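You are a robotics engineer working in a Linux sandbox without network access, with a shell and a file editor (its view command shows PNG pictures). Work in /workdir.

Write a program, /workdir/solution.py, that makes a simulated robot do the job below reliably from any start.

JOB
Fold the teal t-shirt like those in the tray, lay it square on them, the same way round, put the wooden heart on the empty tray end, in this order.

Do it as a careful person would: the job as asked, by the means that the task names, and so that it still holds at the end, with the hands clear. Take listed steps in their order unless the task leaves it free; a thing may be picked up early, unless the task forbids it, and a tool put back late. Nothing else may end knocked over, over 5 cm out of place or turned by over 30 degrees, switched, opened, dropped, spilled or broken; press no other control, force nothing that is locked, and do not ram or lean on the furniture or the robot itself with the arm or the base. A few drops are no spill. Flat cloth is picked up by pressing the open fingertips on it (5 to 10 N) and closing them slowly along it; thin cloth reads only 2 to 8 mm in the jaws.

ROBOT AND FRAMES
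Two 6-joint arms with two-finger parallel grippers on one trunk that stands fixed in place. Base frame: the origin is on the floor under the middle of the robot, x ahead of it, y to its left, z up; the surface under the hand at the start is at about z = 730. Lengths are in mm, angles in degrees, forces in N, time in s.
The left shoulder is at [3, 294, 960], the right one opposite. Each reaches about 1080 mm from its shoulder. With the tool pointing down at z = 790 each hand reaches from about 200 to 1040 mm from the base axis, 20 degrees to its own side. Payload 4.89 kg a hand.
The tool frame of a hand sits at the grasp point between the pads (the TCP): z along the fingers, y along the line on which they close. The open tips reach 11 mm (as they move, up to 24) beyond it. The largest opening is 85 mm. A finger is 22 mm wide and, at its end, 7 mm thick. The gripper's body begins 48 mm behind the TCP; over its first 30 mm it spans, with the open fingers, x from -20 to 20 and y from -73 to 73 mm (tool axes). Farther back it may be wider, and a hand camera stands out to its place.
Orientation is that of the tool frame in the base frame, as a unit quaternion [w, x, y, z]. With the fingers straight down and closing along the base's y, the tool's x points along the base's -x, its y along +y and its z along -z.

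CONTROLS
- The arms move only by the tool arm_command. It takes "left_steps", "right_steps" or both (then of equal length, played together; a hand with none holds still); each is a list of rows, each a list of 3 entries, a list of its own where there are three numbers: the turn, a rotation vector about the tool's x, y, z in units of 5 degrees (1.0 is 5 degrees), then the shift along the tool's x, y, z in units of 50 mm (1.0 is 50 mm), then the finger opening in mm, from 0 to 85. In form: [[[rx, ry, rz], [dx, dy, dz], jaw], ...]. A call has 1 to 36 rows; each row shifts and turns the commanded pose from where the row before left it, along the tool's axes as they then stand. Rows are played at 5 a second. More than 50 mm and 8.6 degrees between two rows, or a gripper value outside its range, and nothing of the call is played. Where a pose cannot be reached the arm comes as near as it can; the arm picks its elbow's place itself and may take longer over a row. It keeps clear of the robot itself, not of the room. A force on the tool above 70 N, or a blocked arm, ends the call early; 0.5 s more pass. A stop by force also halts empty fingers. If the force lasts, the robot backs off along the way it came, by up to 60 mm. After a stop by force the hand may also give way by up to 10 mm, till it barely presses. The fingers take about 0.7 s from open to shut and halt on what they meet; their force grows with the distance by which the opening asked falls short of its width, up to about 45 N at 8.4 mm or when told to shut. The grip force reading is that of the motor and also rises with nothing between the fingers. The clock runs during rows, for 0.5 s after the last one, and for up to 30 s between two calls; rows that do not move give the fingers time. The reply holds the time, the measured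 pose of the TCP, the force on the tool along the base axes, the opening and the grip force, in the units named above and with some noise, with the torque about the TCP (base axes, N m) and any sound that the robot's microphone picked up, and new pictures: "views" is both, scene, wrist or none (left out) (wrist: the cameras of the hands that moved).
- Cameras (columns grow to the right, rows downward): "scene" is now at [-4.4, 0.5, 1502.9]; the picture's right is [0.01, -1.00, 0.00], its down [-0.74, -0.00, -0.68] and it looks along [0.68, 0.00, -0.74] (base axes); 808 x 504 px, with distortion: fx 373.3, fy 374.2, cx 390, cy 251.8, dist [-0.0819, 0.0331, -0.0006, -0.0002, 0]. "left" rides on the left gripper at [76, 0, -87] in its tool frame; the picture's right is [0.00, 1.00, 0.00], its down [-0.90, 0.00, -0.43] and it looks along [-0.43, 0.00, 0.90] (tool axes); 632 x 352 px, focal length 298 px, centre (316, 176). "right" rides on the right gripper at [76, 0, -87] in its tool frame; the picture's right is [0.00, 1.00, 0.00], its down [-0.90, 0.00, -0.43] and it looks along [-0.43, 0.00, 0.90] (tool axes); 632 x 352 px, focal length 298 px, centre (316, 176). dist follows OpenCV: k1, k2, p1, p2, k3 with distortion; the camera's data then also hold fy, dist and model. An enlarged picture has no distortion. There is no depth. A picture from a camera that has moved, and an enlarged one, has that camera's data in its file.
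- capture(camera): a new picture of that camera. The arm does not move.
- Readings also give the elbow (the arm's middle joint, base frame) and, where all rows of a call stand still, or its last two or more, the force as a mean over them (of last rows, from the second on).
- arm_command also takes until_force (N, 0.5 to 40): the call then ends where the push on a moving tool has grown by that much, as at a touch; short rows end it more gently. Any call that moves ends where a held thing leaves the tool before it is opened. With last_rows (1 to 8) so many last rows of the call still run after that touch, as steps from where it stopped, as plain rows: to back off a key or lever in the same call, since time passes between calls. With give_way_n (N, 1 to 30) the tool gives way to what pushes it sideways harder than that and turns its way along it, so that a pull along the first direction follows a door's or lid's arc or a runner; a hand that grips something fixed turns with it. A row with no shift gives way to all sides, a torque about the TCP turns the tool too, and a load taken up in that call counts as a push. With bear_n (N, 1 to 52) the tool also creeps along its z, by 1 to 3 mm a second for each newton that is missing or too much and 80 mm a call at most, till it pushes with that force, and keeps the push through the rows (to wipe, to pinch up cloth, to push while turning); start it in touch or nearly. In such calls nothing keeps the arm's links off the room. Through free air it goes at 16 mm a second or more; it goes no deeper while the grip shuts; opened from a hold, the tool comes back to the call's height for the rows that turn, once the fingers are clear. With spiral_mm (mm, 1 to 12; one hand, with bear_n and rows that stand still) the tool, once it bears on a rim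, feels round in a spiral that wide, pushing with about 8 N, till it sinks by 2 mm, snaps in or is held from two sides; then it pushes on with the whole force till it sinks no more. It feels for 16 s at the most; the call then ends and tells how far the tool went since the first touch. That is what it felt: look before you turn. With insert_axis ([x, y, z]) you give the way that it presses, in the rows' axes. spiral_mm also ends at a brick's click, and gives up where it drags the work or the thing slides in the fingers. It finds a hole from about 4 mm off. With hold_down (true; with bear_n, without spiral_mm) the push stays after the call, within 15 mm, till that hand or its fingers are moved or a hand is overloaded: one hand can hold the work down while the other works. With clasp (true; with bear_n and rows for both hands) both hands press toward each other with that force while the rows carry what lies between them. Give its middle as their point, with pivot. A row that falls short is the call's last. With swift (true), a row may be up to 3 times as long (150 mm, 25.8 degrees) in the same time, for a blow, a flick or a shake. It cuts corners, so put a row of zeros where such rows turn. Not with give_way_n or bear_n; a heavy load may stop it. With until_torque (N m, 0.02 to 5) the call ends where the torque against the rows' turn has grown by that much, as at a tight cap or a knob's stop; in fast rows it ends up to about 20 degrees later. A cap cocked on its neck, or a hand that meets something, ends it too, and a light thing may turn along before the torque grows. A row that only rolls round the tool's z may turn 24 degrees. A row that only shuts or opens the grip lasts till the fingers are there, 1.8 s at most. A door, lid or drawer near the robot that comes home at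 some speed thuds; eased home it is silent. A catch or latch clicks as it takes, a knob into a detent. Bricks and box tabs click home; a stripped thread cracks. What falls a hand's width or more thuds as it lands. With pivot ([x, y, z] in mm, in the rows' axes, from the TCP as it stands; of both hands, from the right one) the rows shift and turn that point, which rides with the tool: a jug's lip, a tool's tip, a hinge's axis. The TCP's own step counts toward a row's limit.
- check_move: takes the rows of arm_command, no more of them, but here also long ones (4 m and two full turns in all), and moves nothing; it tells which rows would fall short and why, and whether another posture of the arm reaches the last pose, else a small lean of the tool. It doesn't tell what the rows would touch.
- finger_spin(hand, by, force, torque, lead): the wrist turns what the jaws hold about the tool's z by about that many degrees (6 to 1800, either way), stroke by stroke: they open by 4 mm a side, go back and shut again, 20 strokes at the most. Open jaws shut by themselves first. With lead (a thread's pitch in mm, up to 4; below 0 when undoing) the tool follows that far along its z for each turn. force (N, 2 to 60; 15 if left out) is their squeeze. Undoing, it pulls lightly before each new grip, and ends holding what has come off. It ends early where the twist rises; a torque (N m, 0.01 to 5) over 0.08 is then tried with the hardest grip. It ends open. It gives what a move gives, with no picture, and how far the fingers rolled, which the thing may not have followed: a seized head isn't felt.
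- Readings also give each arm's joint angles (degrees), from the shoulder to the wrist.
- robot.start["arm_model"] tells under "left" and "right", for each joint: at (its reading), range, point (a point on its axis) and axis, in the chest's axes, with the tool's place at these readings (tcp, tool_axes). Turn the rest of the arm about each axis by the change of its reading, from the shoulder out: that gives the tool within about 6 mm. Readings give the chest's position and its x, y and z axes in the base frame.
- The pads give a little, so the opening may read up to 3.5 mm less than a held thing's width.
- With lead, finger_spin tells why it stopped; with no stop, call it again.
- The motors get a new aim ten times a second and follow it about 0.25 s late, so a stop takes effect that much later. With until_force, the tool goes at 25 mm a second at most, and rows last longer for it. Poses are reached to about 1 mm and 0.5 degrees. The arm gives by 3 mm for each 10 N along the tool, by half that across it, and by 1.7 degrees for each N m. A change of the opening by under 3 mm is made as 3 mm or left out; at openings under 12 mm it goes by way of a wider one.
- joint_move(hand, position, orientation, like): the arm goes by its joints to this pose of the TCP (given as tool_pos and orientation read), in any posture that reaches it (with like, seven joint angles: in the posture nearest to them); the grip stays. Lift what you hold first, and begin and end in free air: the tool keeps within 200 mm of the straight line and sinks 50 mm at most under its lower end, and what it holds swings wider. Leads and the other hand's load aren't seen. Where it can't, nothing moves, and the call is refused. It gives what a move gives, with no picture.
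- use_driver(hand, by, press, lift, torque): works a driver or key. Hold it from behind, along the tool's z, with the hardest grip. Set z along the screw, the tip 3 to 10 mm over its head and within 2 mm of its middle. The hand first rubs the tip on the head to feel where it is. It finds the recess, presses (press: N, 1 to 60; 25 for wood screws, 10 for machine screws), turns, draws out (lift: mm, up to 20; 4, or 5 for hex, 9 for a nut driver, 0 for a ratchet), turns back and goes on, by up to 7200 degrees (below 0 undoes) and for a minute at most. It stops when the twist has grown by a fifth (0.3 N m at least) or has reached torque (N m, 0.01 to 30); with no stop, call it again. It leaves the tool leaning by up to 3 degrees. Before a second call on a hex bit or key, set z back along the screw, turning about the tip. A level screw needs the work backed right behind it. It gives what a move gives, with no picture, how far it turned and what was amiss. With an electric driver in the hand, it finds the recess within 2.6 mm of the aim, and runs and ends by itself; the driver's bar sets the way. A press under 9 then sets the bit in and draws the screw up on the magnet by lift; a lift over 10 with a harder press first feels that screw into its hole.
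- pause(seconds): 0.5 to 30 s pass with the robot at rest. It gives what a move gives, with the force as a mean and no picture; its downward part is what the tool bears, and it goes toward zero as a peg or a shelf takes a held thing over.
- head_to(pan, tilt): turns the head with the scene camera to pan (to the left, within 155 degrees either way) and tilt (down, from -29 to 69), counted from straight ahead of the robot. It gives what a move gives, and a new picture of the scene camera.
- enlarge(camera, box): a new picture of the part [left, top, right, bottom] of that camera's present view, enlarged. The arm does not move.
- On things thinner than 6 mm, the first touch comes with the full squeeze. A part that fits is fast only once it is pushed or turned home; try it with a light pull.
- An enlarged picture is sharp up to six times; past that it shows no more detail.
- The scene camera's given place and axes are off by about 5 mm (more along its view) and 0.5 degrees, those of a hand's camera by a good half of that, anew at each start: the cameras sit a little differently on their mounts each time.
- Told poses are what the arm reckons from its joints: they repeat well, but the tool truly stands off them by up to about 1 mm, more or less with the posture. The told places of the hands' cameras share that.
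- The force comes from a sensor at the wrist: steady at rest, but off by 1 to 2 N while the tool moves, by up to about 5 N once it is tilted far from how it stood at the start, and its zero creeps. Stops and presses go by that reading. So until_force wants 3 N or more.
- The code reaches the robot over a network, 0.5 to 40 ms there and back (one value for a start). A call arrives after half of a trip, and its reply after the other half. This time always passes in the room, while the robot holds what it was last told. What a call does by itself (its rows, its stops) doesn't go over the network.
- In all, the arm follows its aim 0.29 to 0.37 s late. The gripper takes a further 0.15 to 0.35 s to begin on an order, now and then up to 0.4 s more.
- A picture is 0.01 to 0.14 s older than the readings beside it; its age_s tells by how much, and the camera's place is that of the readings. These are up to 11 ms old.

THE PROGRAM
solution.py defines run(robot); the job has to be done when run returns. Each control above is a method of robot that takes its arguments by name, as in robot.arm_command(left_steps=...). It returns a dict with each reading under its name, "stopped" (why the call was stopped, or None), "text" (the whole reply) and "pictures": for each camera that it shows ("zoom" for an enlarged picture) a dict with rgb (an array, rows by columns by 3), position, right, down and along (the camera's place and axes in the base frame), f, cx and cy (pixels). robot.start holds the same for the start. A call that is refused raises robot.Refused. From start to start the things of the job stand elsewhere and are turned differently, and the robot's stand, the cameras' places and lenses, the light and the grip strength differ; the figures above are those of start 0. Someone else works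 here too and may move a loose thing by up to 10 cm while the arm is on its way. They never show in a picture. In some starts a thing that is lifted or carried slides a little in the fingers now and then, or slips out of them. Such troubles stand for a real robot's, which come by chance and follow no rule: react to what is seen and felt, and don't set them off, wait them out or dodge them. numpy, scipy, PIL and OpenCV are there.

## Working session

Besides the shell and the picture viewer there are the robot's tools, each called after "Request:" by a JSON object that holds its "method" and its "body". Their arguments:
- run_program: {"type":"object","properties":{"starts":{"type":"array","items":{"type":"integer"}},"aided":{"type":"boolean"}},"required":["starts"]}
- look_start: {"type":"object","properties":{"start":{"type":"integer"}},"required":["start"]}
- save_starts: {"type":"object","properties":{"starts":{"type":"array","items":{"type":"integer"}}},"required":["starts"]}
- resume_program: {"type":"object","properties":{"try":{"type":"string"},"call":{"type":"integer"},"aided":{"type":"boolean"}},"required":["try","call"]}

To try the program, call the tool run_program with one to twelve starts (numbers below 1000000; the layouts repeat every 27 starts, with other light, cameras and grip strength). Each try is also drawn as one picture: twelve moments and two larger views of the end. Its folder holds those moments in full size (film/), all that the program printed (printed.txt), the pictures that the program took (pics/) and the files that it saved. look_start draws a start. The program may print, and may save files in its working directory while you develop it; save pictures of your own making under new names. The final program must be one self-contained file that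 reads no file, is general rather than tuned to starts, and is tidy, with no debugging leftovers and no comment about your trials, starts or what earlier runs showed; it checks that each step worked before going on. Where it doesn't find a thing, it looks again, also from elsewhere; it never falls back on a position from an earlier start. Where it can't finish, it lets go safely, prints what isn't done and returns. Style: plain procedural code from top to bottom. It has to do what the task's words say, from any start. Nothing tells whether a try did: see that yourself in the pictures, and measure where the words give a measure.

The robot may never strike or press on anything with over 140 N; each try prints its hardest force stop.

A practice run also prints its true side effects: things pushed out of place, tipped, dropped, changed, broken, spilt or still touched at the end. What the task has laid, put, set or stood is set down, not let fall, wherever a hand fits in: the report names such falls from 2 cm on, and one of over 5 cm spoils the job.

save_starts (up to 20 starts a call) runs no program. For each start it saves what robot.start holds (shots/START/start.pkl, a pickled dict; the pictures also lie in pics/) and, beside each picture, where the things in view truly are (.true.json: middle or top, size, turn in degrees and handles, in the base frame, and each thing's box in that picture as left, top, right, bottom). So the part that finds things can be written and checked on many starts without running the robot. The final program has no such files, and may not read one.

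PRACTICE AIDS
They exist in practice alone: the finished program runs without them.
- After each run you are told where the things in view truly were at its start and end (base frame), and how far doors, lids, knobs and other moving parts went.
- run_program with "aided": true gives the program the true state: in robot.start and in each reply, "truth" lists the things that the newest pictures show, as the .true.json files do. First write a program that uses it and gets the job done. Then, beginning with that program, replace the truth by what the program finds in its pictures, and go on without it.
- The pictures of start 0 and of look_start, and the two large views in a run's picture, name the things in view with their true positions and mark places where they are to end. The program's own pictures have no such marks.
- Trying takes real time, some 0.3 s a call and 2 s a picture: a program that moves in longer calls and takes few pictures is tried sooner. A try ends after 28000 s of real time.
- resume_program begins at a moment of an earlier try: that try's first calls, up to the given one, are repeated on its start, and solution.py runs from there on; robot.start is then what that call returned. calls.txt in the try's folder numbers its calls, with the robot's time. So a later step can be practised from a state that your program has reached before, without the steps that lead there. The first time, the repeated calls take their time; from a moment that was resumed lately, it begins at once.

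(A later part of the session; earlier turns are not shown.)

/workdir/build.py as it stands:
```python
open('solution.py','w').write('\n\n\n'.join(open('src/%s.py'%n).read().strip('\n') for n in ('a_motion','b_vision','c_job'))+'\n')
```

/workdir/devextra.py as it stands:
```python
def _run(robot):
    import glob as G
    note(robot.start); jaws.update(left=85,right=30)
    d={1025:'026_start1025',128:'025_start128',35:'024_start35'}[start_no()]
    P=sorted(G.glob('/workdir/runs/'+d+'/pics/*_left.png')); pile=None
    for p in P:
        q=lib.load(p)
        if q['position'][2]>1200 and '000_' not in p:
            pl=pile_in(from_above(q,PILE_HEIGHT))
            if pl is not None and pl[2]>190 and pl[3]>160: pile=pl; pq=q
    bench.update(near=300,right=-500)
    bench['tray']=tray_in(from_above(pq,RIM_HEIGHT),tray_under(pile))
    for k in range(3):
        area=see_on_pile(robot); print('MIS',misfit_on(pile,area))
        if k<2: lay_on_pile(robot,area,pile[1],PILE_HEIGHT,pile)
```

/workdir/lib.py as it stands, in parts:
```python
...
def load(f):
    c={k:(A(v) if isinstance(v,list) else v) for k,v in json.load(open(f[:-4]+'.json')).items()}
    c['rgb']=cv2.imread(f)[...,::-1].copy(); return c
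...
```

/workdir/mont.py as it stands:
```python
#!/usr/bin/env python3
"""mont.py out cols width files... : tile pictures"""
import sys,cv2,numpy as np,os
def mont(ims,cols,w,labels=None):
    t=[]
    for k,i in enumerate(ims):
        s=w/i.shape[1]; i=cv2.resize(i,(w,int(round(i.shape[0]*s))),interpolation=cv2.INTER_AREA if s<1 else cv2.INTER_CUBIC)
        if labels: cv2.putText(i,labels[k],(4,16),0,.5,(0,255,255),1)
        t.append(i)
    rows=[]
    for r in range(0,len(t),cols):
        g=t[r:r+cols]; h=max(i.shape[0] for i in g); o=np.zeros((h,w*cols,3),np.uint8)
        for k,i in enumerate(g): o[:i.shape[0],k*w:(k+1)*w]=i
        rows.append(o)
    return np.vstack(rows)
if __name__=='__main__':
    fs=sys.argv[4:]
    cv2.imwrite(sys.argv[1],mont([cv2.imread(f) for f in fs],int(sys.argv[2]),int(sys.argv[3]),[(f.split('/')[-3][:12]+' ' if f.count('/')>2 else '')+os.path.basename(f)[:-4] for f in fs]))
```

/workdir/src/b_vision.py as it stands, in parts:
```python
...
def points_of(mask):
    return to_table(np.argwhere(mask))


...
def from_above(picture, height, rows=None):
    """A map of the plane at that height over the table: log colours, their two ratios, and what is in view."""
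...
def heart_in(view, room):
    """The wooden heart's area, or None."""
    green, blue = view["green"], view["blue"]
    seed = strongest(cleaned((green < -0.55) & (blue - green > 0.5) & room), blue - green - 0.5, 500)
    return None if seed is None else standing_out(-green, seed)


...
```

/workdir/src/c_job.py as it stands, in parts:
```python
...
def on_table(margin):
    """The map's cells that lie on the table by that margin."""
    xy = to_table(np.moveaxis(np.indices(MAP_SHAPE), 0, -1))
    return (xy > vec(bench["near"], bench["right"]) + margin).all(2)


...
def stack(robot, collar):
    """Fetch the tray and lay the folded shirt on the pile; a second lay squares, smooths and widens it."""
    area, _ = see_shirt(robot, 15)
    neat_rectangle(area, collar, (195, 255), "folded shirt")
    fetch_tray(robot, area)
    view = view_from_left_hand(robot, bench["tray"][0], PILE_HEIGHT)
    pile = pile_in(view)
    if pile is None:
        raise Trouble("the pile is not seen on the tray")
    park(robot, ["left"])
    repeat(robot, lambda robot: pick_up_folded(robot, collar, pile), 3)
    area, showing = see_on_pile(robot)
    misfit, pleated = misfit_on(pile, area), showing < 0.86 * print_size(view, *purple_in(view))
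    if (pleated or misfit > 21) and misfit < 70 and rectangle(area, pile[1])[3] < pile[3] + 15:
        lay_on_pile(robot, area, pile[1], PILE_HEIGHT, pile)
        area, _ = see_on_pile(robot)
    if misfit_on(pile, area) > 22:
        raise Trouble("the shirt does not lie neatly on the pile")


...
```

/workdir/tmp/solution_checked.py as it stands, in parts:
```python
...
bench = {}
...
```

```bash
cd /workdir && sed -i 's/showing < 0.86 \*/showing < 0.85 */' src/c_job.py && python3 build.py && python3 -m pyflakes solution.py; awk 'length>120' solution.py; diff tmp/solution_v6.py solution.py; cp -r src tmp/src_v7; cp tmp/devextra_old.py devextra.py
```

```text
371a372,378
> def print_size(view, area, white):
>     """How much of a shirt's print shows, in cells, bounded halfway between its paleness and the cloth's."""
>     palest = view["logs"].min(2)
>     level = (np.median(palest[white]) + np.median(palest[area & ~white])) / 2
>     return ((palest > level) & (depth_map(white) > -8)).sum()
> 
> 
1071,1072c1078,1080
<     """The teal shirt's area on the pile, after checking that it lies face up."""
<     found = teal_in(view_from_left_hand(robot, bench["tray"][0], PILE_HEIGHT + 20), False)
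---
>     """The teal shirt's area on the pile and the size of its print, after checking that it lies face up."""
>     view = view_from_left_hand(robot, bench["tray"][0], PILE_HEIGHT + 20)
>     found = teal_in(view, False)
1076c1084
<     return found[0]
---
>     return found[0], print_size(view, *found)
1085c1093
<     """Fetch the tray and lay the folded shirt on the pile; laying it a second time squares it and widens it."""
---
>     """Fetch the tray and lay the folded shirt on the pile; a second lay squares, smooths and widens it."""
1089c1097,1098
<     pile = pile_in(view_from_left_hand(robot, bench["tray"][0], PILE_HEIGHT))
---
>     view = view_from_left_hand(robot, bench["tray"][0], PILE_HEIGHT)
>     pile = pile_in(view)
1094,1095c1103,1105
<     area = see_on_pile(robot)
<     if 21 < misfit_on(pile, area) < 70 and rectangle(area, pile[1])[3] < pile[3] + 15:
---
>     area, showing = see_on_pile(robot)
>     misfit, pleated = misfit_on(pile, area), showing < 0.85 * print_size(view, *purple_in(view))
>     if (pleated or misfit > 21) and misfit < 70 and rectangle(area, pile[1])[3] < pile[3] + 15:
1097c1107
<         area = see_on_pile(robot)
---
>         area, _ = see_on_pile(robot)
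python3.13: No module named pyflakes
```

Request:
{"method": "run_program", "body": {"starts": [2025,2027,2029,2031,2032,2036,2037,2039,2040,2042,2045,2049]}}

```text
start 2025: the program ran to its end; ended at 298 s after 186 calls; force stops 0; side effects: none; picture: runs/029_start2025/film.png
truly, at the start (base frame, mm): teal t-shirt middle [612.0, -379.0, 763.0], its own corners (two of the hem, then the upper outer ends) [[533.0, -326.0, 732.0], [709.0, -305.0, 735.0], [680.0, -374.0, 731.0], [590.0, -381.0, 731.0]], the middle of its top edge [677.0, -396.0, 732.0], 18% lying open; wooden heart middle [857.0, -383.0, 739.0], turned 137.0 degrees; empty tray end top [609.0, 401.0, 734.0], turned -98.0 degrees
truly, at the end (base frame, mm): teal t-shirt middle [773.0, 379.0, 791.0], its own corners (two of the hem, then the upper outer ends) [[865.0, 441.0, 780.0], [828.0, 318.0, 788.0], [794.0, 373.0, 790.0], [817.0, 437.0, 796.0]], the middle of its top edge [891.0, 370.0, 777.0], 30% lying open; wooden heart middle [607.0, 411.0, 743.0], turned 154.0 degrees; empty tray end top [606.0, 405.0, 734.0], turned -98.0 degrees
Done.

start 2027: the program ran to its end; ended at 422 s after 228 calls; force stops 0; side effects: none; picture: runs/029_start2027/film.png
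truly, at the start (base frame, mm): teal t-shirt middle [687.0, 16.0, 763.0], its own corners (two of the hem, then the upper outer ends) [[606.0, 65.0, 732.0], [780.0, 94.0, 735.0], [755.0, 23.0, 731.0], [666.0, 12.0, 731.0]], the middle of its top edge [753.0, 1.0, 732.0], 18% lying open; wooden heart middle [879.0, 70.0, 739.0], turned 180.0 degrees; empty tray end top [694.0, 710.0, 734.0], turned -79.0 degrees
truly, at the end (base frame, mm): teal t-shirt middle [847.0, 730.0, 792.0], its own corners (two of the hem, then the upper outer ends) [[927.0, 799.0, 792.0], [939.0, 719.0, 784.0], [863.0, 685.0, 786.0], [853.0, 760.0, 788.0]], the middle of its top edge [956.0, 749.0, 777.0], 27% lying open; wooden heart middle [704.0, 711.0, 743.0], turned -142.0 degrees; empty tray end top [693.0, 709.0, 734.0], turned -80.0 degrees
truly, parts that move: ceiling light switch rocker turns from -7 (shut) to 7 (open) degrees: -7 at the start, -7 to -7 on the way, -7 at the end
Done.

start 2029: the program ran to its end; ended at 333 s after 199 calls; force stops 0; side effects: none; picture: runs/029_start2029/film.png
truly, at the start (base frame, mm): teal t-shirt middle [634.0, -352.0, 763.0], its own corners (two of the hem, then the upper outer ends) [[572.0, -281.0, 732.0], [747.0, -307.0, 735.0], [701.0, -366.0, 731.0], [612.0, -349.0, 731.0]], the middle of its top edge [692.0, -386.0, 732.0], 18% lying open; wooden heart middle [962.0, -385.0, 739.0], turned 34.0 degrees; empty tray end top [686.0, 427.0, 734.0], turned -107.0 degrees
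truly, at the end (base frame, mm): teal t-shirt middle [837.0, 365.0, 792.0], its own corners (two of the hem, then the upper outer ends) [[913.0, 373.0, 782.0], [891.0, 320.0, 785.0], [845.0, 360.0, 804.0], [878.0, 396.0, 793.0]], the middle of its top edge [949.0, 330.0, 777.0], 28% lying open; wooden heart middle [696.0, 422.0, 743.0], turned 57.0 degrees; empty tray end top [686.0, 427.0, 734.0], turned -108.0 degrees
truly, parts that move: window handle turns from 0 (shut) to 90 (open) degrees: 0 at the start, 0 to 0 on the way, 0 at the end; ceiling light switch rocker turns from -7 (shut) to 7 (open) degrees: -7 at the start, -7 to -7 on the way, -7 at the end
Trying again: a move was stopped: stopped in row 6 (right hand): the held thing left the tool; the commanded pose is now the measured one
Done.

start 2031: the program ran to its end; ended at 260 s after 161 calls; force stops 0; side effects: none; picture: runs/029_start2031/film.png
truly, at the start (base frame, mm): teal t-shirt middle [641.0, -301.0, 763.0], its own corners (two of the hem, then the upper outer ends) [[548.0, -281.0, 732.0], [703.0, -197.0, 735.0], [703.0, -271.0, 731.0], [622.0, -311.0, 731.0]], the middle of its top edge [708.0, -293.0, 732.0], 18% lying open; wooden heart middle [822.0, -398.0, 739.0], turned -16.0 degrees; empty tray end top [604.0, 376.0, 734.0], turned -72.0 degrees
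truly, at the end (base frame, mm): teal t-shirt middle [757.0, 409.0, 792.0], its own corners (two of the hem, then the upper outer ends) [[852.0, 454.0, 781.0], [836.0, 388.0, 789.0], [806.0, 399.0, 796.0], [764.0, 447.0, 785.0]], the middle of its top edge [862.0, 459.0, 777.0], 27% lying open; wooden heart middle [610.0, 368.0, 743.0], turned 47.0 degrees; empty tray end top [605.0, 372.0, 734.0], turned -73.0 degrees
truly, parts that move: ceiling light switch rocker turns from -7 (shut) to 7 (open) degrees: -7 at the start, -7 to -7 on the way, -7 at the end
Done.

start 2032: the program ran to its end; ended at 342 s after 201 calls; force stops 0; side effects: none; picture: runs/029_start2032/film.png
truly, at the start (base frame, mm): teal t-shirt middle [595.0, -366.0, 763.0], its own corners (two of the hem, then the upper outer ends) [[543.0, -287.0, 732.0], [713.0, -335.0, 735.0], [660.0, -388.0, 731.0], [574.0, -360.0, 731.0]], the middle of its top edge [649.0, -407.0, 732.0], 19% lying open; wooden heart middle [935.0, -371.0, 739.0], turned -175.0 degrees; empty tray end top [610.0, 391.0, 734.0], turned -100.0 degrees
truly, at the end (base frame, mm): teal t-shirt middle [774.0, 344.0, 791.0], its own corners (two of the hem, then the upper outer ends) [[875.0, 383.0, 783.0], [823.0, 297.0, 782.0], [764.0, 303.0, 793.0], [827.0, 376.0, 787.0]], the middle of its top edge [897.0, 311.0, 777.0], 29% lying open; wooden heart middle [620.0, 394.0, 743.0], turned -160.0 degrees; empty tray end top [618.0, 391.0, 734.0], turned -102.0 degrees
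truly, parts that move: ceiling light switch rocker turns from -7 (shut) to 7 (open) degrees: -7 at the start, -7 to -7 on the way, -7 at the end
Done.

start 2036: the program ran to its end; ended at 419 s after 235 calls; force stops 0; side effects: none; picture: runs/029_start2036/film.png
truly, at the start (base frame, mm): teal t-shirt middle [650.0, -374.0, 763.0], its own corners (two of the hem, then the upper outer ends) [[559.0, -348.0, 732.0], [720.0, -274.0, 735.0], [714.0, -348.0, 731.0], [631.0, -383.0, 731.0]], the middle of its top edge [718.0, -370.0, 732.0], 19% lying open; wooden heart middle [891.0, -476.0, 739.0], turned 16.0 degrees; empty tray end top [550.0, 283.0, 734.0], turned -89.0 degrees; folded purple t-shirt middle [725.0, 281.0, 765.0], turned -88.0 degrees; gift tray middle [675.0, 285.0, 738.0], turned -89.0 degrees; folded yellow t-shirt middle [735.0, 286.0, 744.0], turned -90.0 degrees
truly, at the end (base frame, mm): teal t-shirt middle [697.0, 277.0, 793.0], its own corners (two of the hem, then the upper outer ends) [[770.0, 326.0, 785.0], [776.0, 283.0, 780.0], [760.0, 280.0, 807.0], [705.0, 315.0, 791.0]], the middle of its top edge [811.0, 296.0, 777.0], 26% lying open; wooden heart middle [550.0, 284.0, 743.0], turned 30.0 degrees; empty tray end top [549.0, 285.0, 734.0], turned -90.0 degrees
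truly, parts that move: ceiling light switch rocker turns from -7 (shut) to 7 (open) degrees: -7 at the start, -7 to -7 on the way, -7 at the end
Done.

start 2037: the program ran to its end; ended at 389 s after 216 calls; force stops 0; side effects: none; picture: runs/029_start2037/film.png
truly, at the start (base frame, mm): teal t-shirt middle [588.0, -504.0, 763.0], its own corners (two of the hem, then the upper outer ends) [[524.0, -434.0, 732.0], [700.0, -456.0, 735.0], [656.0, -516.0, 731.0], [567.0, -502.0, 731.0]], the middle of its top edge [647.0, -536.0, 732.0], 18% lying open; wooden heart middle [763.0, -520.0, 739.0], turned -178.0 degrees; empty tray end top [606.0, 234.0, 734.0], turned -76.0 degrees
truly, at the end (base frame, mm): teal t-shirt middle [763.0, 273.0, 791.0], its own corners (two of the hem, then the upper outer ends) [[838.0, 348.0, 781.0], [840.0, 257.0, 784.0], [812.0, 231.0, 799.0], [780.0, 344.0, 794.0]], the middle of its top edge [880.0, 290.0, 777.0], 27% lying open; wooden heart middle [604.0, 250.0, 743.0], turned -92.0 degrees; empty tray end top [604.0, 237.0, 734.0], turned -76.0 degrees
Done.

start 2039: the program ran to its end; ended at 460 s after 253 calls; force stops 0; side effects: none; picture: runs/029_start2039/film.png
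truly, at the start (base frame, mm): teal t-shirt middle [653.0, -23.0, 763.0], its own corners (two of the hem, then the upper outer ends) [[566.0, 15.0, 732.0], [736.0, 66.0, 735.0], [720.0, -7.0, 731.0], [633.0, -30.0, 731.0]], the middle of its top edge [720.0, -29.0, 732.0], 19% lying open; wooden heart middle [862.0, -54.0, 739.0], turned -178.0 degrees; empty tray end top [676.0, 725.0, 734.0], turned -84.0 degrees
truly, at the end (base frame, mm): teal t-shirt middle [839.0, 732.0, 792.0], its own corners (two of the hem, then the upper outer ends) [[922.0, 806.0, 783.0], [916.0, 713.0, 777.0], [905.0, 757.0, 788.0], [845.0, 781.0, 788.0]], the middle of its top edge [953.0, 765.0, 777.0], 28% lying open; wooden heart middle [674.0, 719.0, 743.0], turned -144.0 degrees; empty tray end top [678.0, 723.0, 734.0], turned -85.0 degrees
truly, parts that move: ceiling light switch rocker turns from -7 (shut) to 7 (open) degrees: -7 at the start, -7 to -7 on the way, -7 at the end
Done.

start 2040: the program ran to its end; ended at 531 s after 298 calls; force stops 0; side effects: none; picture: runs/029_start2040/film.png
truly, at the start (base frame, mm): teal t-shirt middle [526.0, -475.0, 763.0], its own corners (two of the hem, then the upper outer ends) [[450.0, -419.0, 732.0], [626.0, -405.0, 735.0], [595.0, -473.0, 731.0], [505.0, -477.0, 731.0]], the middle of its top edge [591.0, -494.0, 732.0], 18% lying open; wooden heart middle [849.0, -413.0, 739.0], turned -132.0 degrees; empty tray end top [579.0, 312.0, 734.0], turned -86.0 degrees
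truly, at the end (base frame, mm): teal t-shirt middle [734.0, 327.0, 791.0], its own corners (two of the hem, then the upper outer ends) [[802.0, 367.0, 781.0], [816.0, 313.0, 780.0], [779.0, 387.0, 803.0], [746.0, 380.0, 795.0]], the middle of its top edge [857.0, 343.0, 777.0], 27% lying open; wooden heart middle [581.0, 321.0, 743.0], turned -104.0 degrees; empty tray end top [576.0, 313.0, 734.0], turned -85.0 degrees
Spreading out again: the left hand did not get where it was sent
Done.

start 2042: the program ran to its end; ended at 323 s after 200 calls; force stops 0; side effects: none; picture: runs/029_start2042/film.png
truly, at the start (base frame, mm): teal t-shirt middle [694.0, -420.0, 763.0], its own corners (two of the hem, then the upper outer ends) [[623.0, -358.0, 732.0], [800.0, -360.0, 735.0], [763.0, -425.0, 731.0], [673.0, -420.0, 731.0]], the middle of its top edge [757.0, -446.0, 732.0], 18% lying open; wooden heart middle [866.0, -484.0, 739.0], turned 177.0 degrees; empty tray end top [516.0, 327.0, 734.0], turned -79.0 degrees
truly, at the end (base frame, mm): teal t-shirt middle [679.0, 349.0, 790.0], its own corners (two of the hem, then the upper outer ends) [[762.0, 397.0, 781.0], [764.0, 338.0, 782.0], [721.0, 294.0, 791.0], [692.0, 391.0, 785.0]], the middle of its top edge [790.0, 362.0, 777.0], 27% lying open; wooden heart middle [520.0, 336.0, 743.0], turned -144.0 degrees; empty tray end top [517.0, 331.0, 734.0], turned -79.0 degrees
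truly, parts that move: ceiling light switch rocker turns from -7 (shut) to 7 (open) degrees: -7 at the start, -7 to -7 on the way, -7 at the end
Trying again: a move was stopped: stopped in row 9 (right hand): the held thing left the tool; the commanded pose is now the measured one
Trying again: the heart is not in the jaws
Done.

start 2045: the program ran to its end; ended at 341 s after 201 calls; force stops 0; side effects: none; picture: runs/029_start2045/film.png
truly, at the start (base frame, mm): teal t-shirt middle [725.0, -313.0, 763.0], its own corners (two of the hem, then the upper outer ends) [[641.0, -269.0, 732.0], [813.0, -229.0, 735.0], [792.0, -301.0, 731.0], [704.0, -318.0, 731.0]], the middle of its top edge [791.0, -323.0, 732.0], 18% lying open; wooden heart middle [874.0, -350.0, 739.0], turned -176.0 degrees; empty tray end top [676.0, 455.0, 734.0], turned -99.0 degrees
truly, at the end (base frame, mm): teal t-shirt middle [838.0, 412.0, 791.0], its own corners (two of the hem, then the upper outer ends) [[935.0, 456.0, 779.0], [896.0, 355.0, 782.0], [899.0, 417.0, 802.0], [877.0, 384.0, 786.0]], the middle of its top edge [952.0, 396.0, 780.0], 28% lying open; wooden heart middle [680.0, 448.0, 743.0], turned -159.0 degrees; empty tray end top [676.0, 452.0, 734.0], turned -99.0 degrees
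Done.

start 2049: the program ran to its end; ended at 462 s after 262 calls; force stops 0; side effects: none; picture: runs/029_start2049/film.png
truly, at the start (base frame, mm): teal t-shirt middle [624.0, -357.0, 763.0], its own corners (two of the hem, then the upper outer ends) [[548.0, -300.0, 732.0], [725.0, -288.0, 735.0], [693.0, -356.0, 731.0], [603.0, -359.0, 731.0]], the middle of its top edge [688.0, -378.0, 732.0], 18% lying open; wooden heart middle [916.0, -290.0, 739.0], turned 152.0 degrees; empty tray end top [677.0, 422.0, 734.0], turned -93.0 degrees
truly, at the end (base frame, mm): teal t-shirt middle [837.0, 398.0, 792.0], its own corners (two of the hem, then the upper outer ends) [[931.0, 408.0, 782.0], [896.0, 367.0, 788.0], [870.0, 360.0, 800.0], [870.0, 452.0, 786.0]], the middle of its top edge [954.0, 389.0, 780.0], 26% lying open; wooden heart middle [683.0, 416.0, 743.0], turned -156.0 degrees; empty tray end top [679.0, 417.0, 734.0], turned -93.0 degrees
truly, parts that move: window handle turns from 0 (shut) to 90 (open) degrees: 0 at the start, 0 to 0 on the way, 0 at the end; ceiling light switch rocker turns from -7 (shut) to 7 (open) degrees: -7 at the start, -7 to -7 on the way, -7 at the end
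Trying again: a move was stopped: stopped in row 12 (right hand): the held thing left the tool; the commanded pose is now the measured one
Done.
```

```bash
cd /workdir && python3 pleat.py 029 | cut -c1-90 && python3 ends.py 029
```

```text
029_2025 r1.03 d-1.0 0 7836 7588 m18 runs/029_start2025/pics/176_left.png
029_2027 r1.00 d-1.0 0 7284 7248 m12 runs/029_start2027/pics/226_left.png
029_2029 r1.05 d-1.1 0 7800 7428 m15 runs/029_start2029/pics/176_left.png
029_2031 r0.96 d-1.0 0 6864 7168 m16 runs/029_start2031/pics/152_left.png
029_2032 r1.03 d-1.0 0 8108 7844 m20 runs/029_start2032/pics/194_left.png
029_2036 r1.02 d-1.0 0 7404 7276 m16 runs/029_start2036/pics/232_left.png
029_2037 r0.93 d-0.9 0 6792 7272 m11 runs/029_start2037/pics/213_left.png
029_2039 r1.06 d-1.1 0 7740 7272 m11 runs/029_start2039/pics/253_left.png
029_2040 r0.93 d-0.9 0 7216 7732 m14 runs/029_start2040/pics/297_left.png
029_2042 r1.01 d-1.0 0 7424 7320 m12 runs/029_start2042/pics/167_left.png
029_2045 r1.04 d-1.0 0 7736 7448 m18 runs/029_start2045/pics/192_left.png
029_2049 r1.01 d-1.0 0 7492 7424 m14 runs/029_start2049/pics/248_left.png
2025 m18 218x192 yaw2 pile 208x175 off [ 2. -6.] runs/029_start2025/pics/176_left.png
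2027 m12 207x179 yaw-1 pile 207x172 off [1. 8.] runs/029_start2027/pics/226_left.png
2029 m15 220x179 yaw1 pile 205x172 off [-6. -2.] runs/029_start2029/pics/176_left.png
2031 m16 211x176 yaw6 pile 204x171 off [3. 4.] runs/029_start2031/pics/152_left.png
2032 m20 230x185 yaw4 pile 210x177 off [-4. -1.] runs/029_start2032/pics/194_left.png
2036 m16 209x170 yaw0 pile 204x172 off [-1. 14.] runs/029_start2036/pics/232_left.png
2037 m11 211x173 yaw1 pile 205x172 off [ 5. -2.] runs/029_start2037/pics/213_left.png
2039 m11 216x179 yaw1 pile 204x172 off [2. 2.] runs/029_start2039/pics/253_left.png
2040 m14 223x173 yaw0 pile 209x174 off [1. 1.] runs/029_start2040/pics/297_left.png
2042 m12 211x174 yaw0 pile 206x173 off [-4.  2.] runs/029_start2042/pics/167_left.png
2045 m18 213x187 yaw-2 pile 206x171 off [-6. -1.] runs/029_start2045/pics/192_left.png
2049 m14 213x171 yaw1 pile 206x173 off [-3.  2.] runs/029_start2049/pics/248_left.png
```

View /workdir/tmp/m.png

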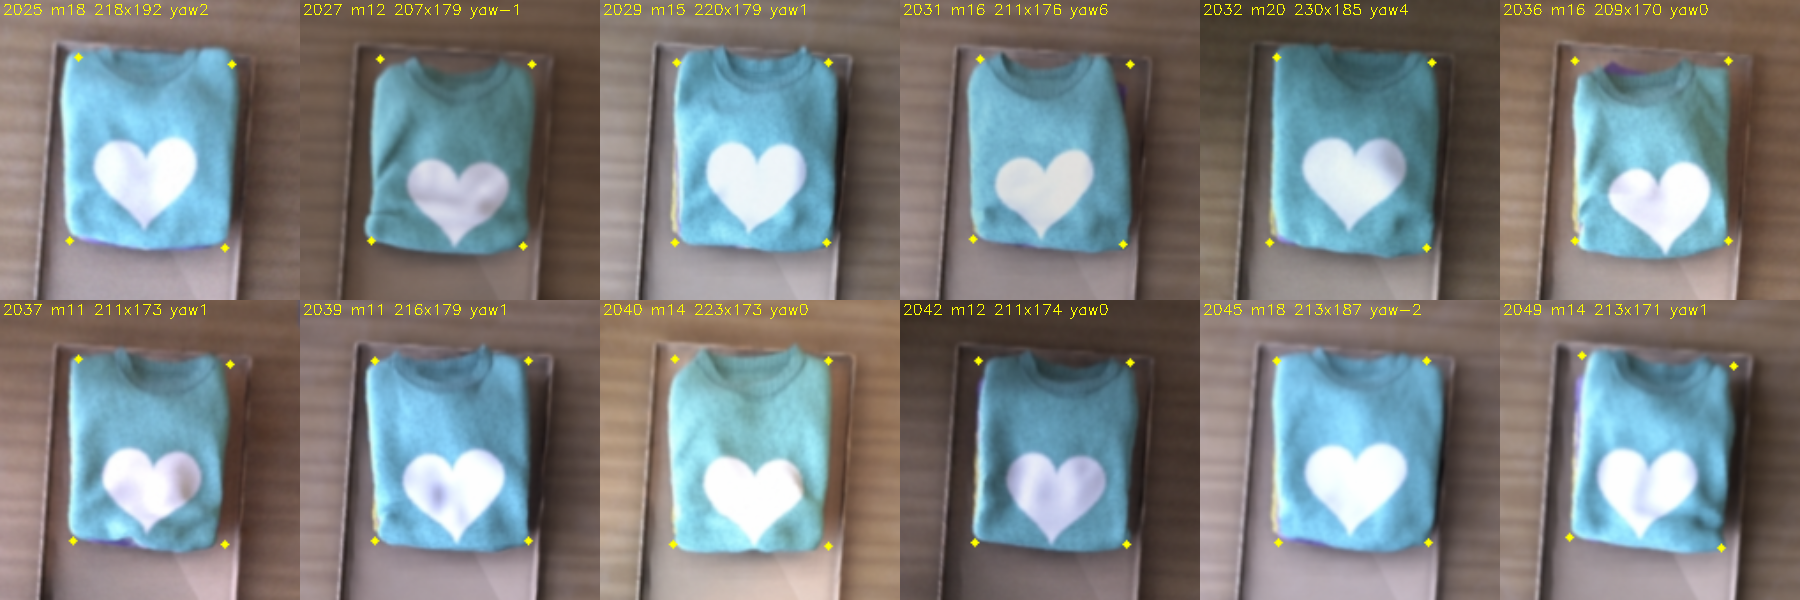

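```bash
cd /workdir && ls runs/029_start2029 runs/029_start2029/film; for s in 2029 2042 2049; do echo $s; ls runs/029_start$s/pics | grep png | tail -16 | tr '\n' ' '; echo; done; python3 - <<'EOF'
import sys,glob; sys.path.insert(0,'/workdir')
from dev import *
for f in sorted(glob.glob('src/*.py')): exec(open(f).read())
bench.update(near=250,right=-700)
for s in (2029,2042,2049):
    print(s)
    for p in sorted(glob.glob(f'runs/029_start{s}/pics/*_right.png')):
        q=lib.load(p)
        if not 950<q['position'][2]<1060: continue
        h=heart_in(from_above(q,14),on_table(-20))
        if h is not None and np.linalg.norm(points_of(h).mean(0)-np.array(q['position'][:2]))<170: print('  ',p[-13:],points_of(h).mean(0))
EOF
python3 mont.py tmp/m.png 4 500 $(for d in runs/029_*; do ls $d/film/* | tail -1; done)
```

```text
runs/029_start2029:
calls.txt
film
film.png
pics
printed.txt
solution.py

runs/029_start2029/film:
00_0s.png
01_4s.png
02_24s.png
03_53s.png
04_75s.png
05_96s.png
06_127s.png
07_154s.png
08_196s.png
09_231s.png
10_278s.png
11_333s.png
2029
145_left.png 156_left.png 158_left.png 161_scene.png 162_zoom.png 164_left.png 165_right.png 176_left.png 178_scene.png 180_right.png 192_scene.png 194_right.png 206_left.png 209_left.png 220_left.png 224_left.png 
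2042
150_left.png 152_scene.png 153_zoom.png 155_left.png 156_right.png 167_left.png 170_scene.png 172_right.png 184_scene.png 186_right.png 197_scene.png 199_right.png 210_left.png 213_left.png 224_left.png 227_left.png 
2049
218_left.png 229_left.png 231_left.png 233_scene.png 234_zoom.png 236_left.png 237_right.png 248_left.png 250_scene.png 252_right.png 264_scene.png 266_right.png 277_left.png 280_left.png 291_left.png 294_left.png 
2029
   009_right.png [ 958. -383.]
   180_right.png [ 900. -467.]
   194_right.png [ 893. -461.]
2042
   172_right.png [ 865. -491.]
   186_right.png [ 792. -421.]
   199_right.png [ 758. -371.]
2049
   009_right.png [ 915. -296.]
   252_right.png [ 899. -424.]
   266_right.png [ 781. -329.]
```

View /workdir/runs/029_start2042/film.png

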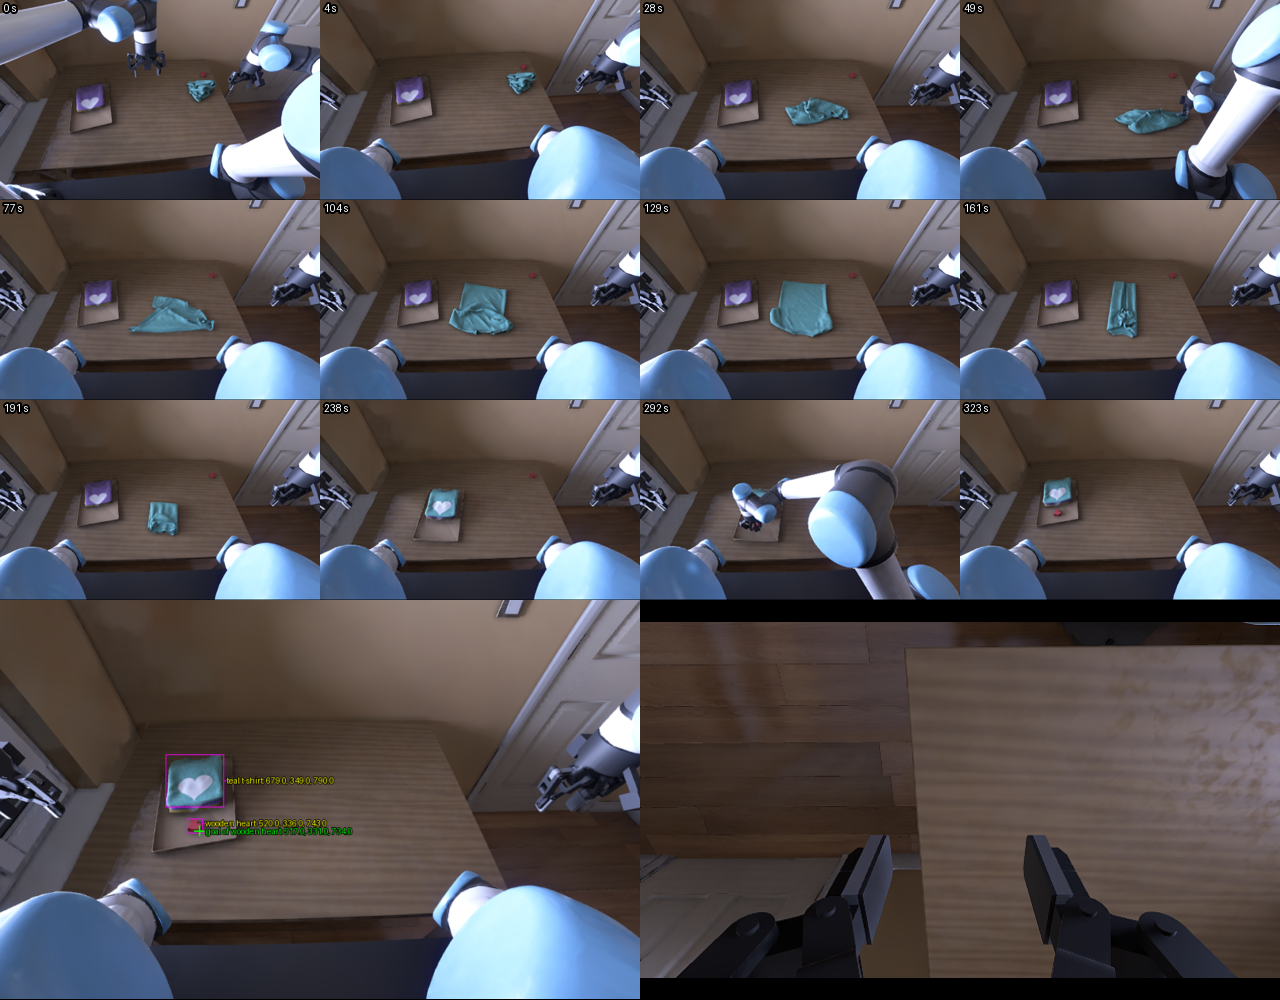

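View /workdir/tmp/m.png

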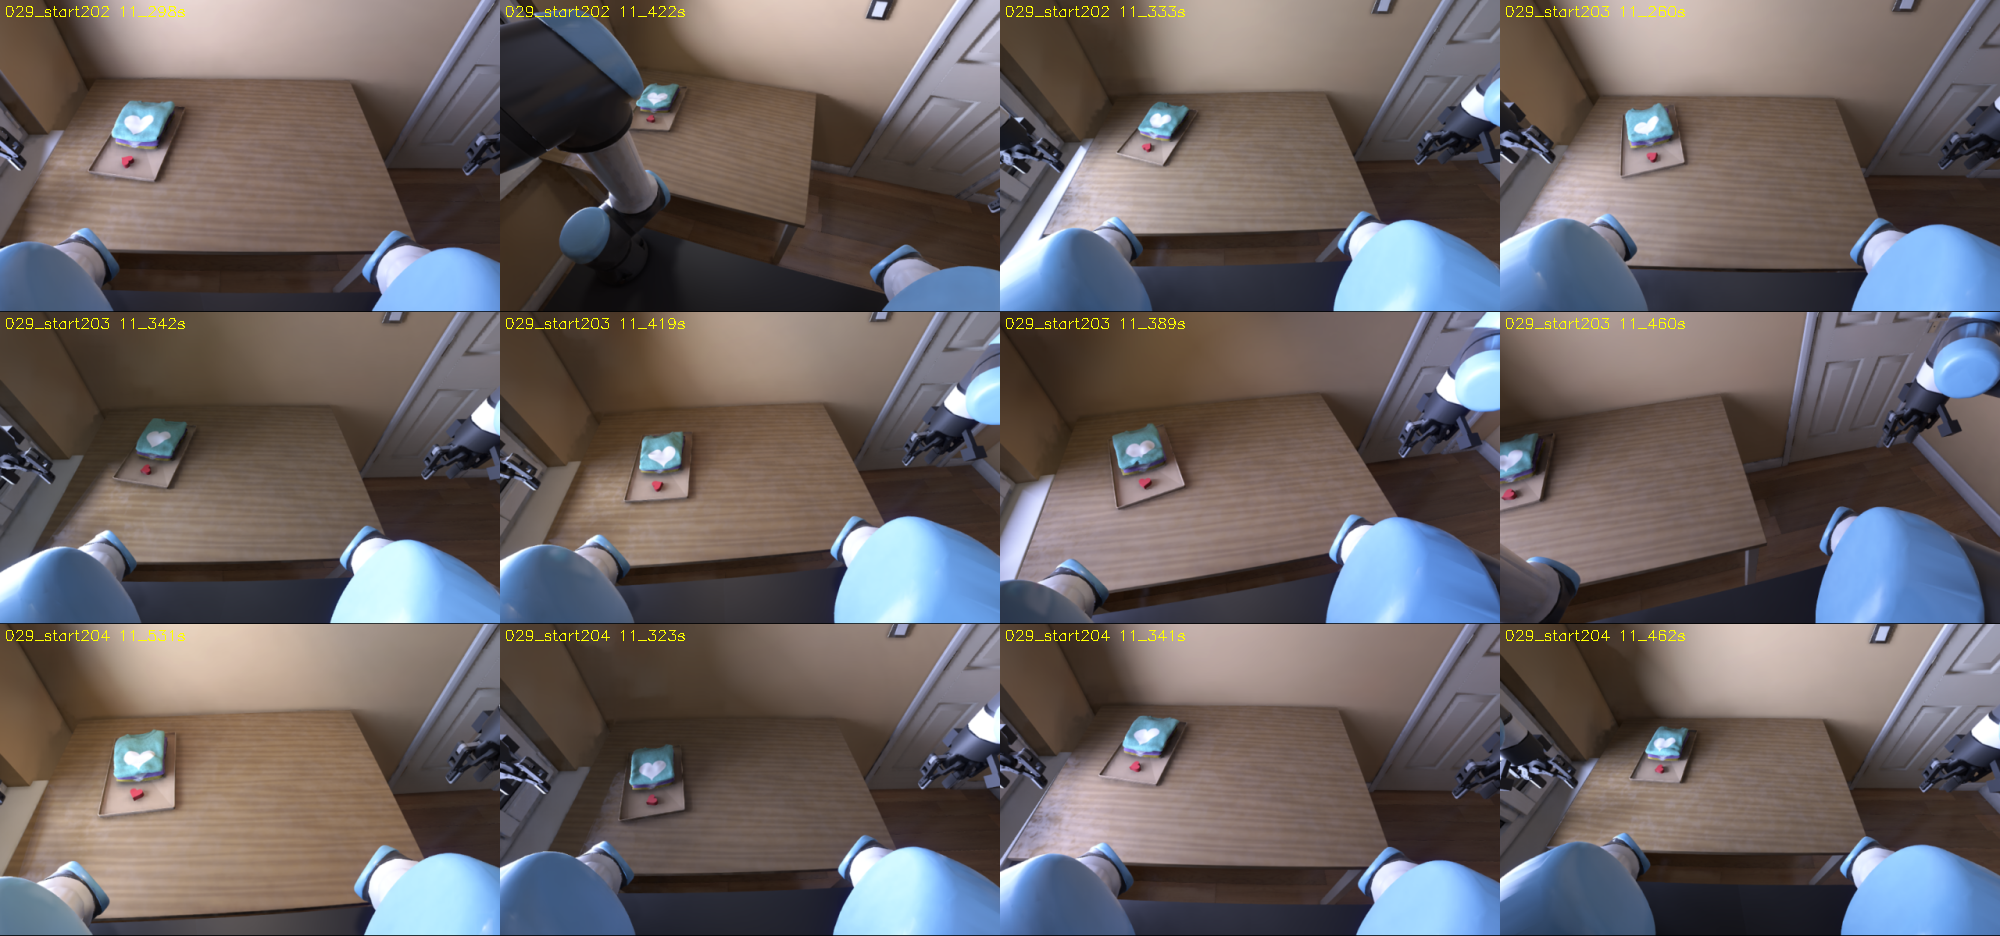

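```bash
cd /workdir && cmp solution.py runs/029_start2049/solution.py && echo identical && grep -nE "open\(|imwrite|truth|exec\(|^import|^from" solution.py; python3 -c "import solution; print(callable(solution.run))"
```

```text
identical
6:import itertools
8:import cv2
9:import numpy as np
10:from scipy.spatial.transform import Rotation
True
```

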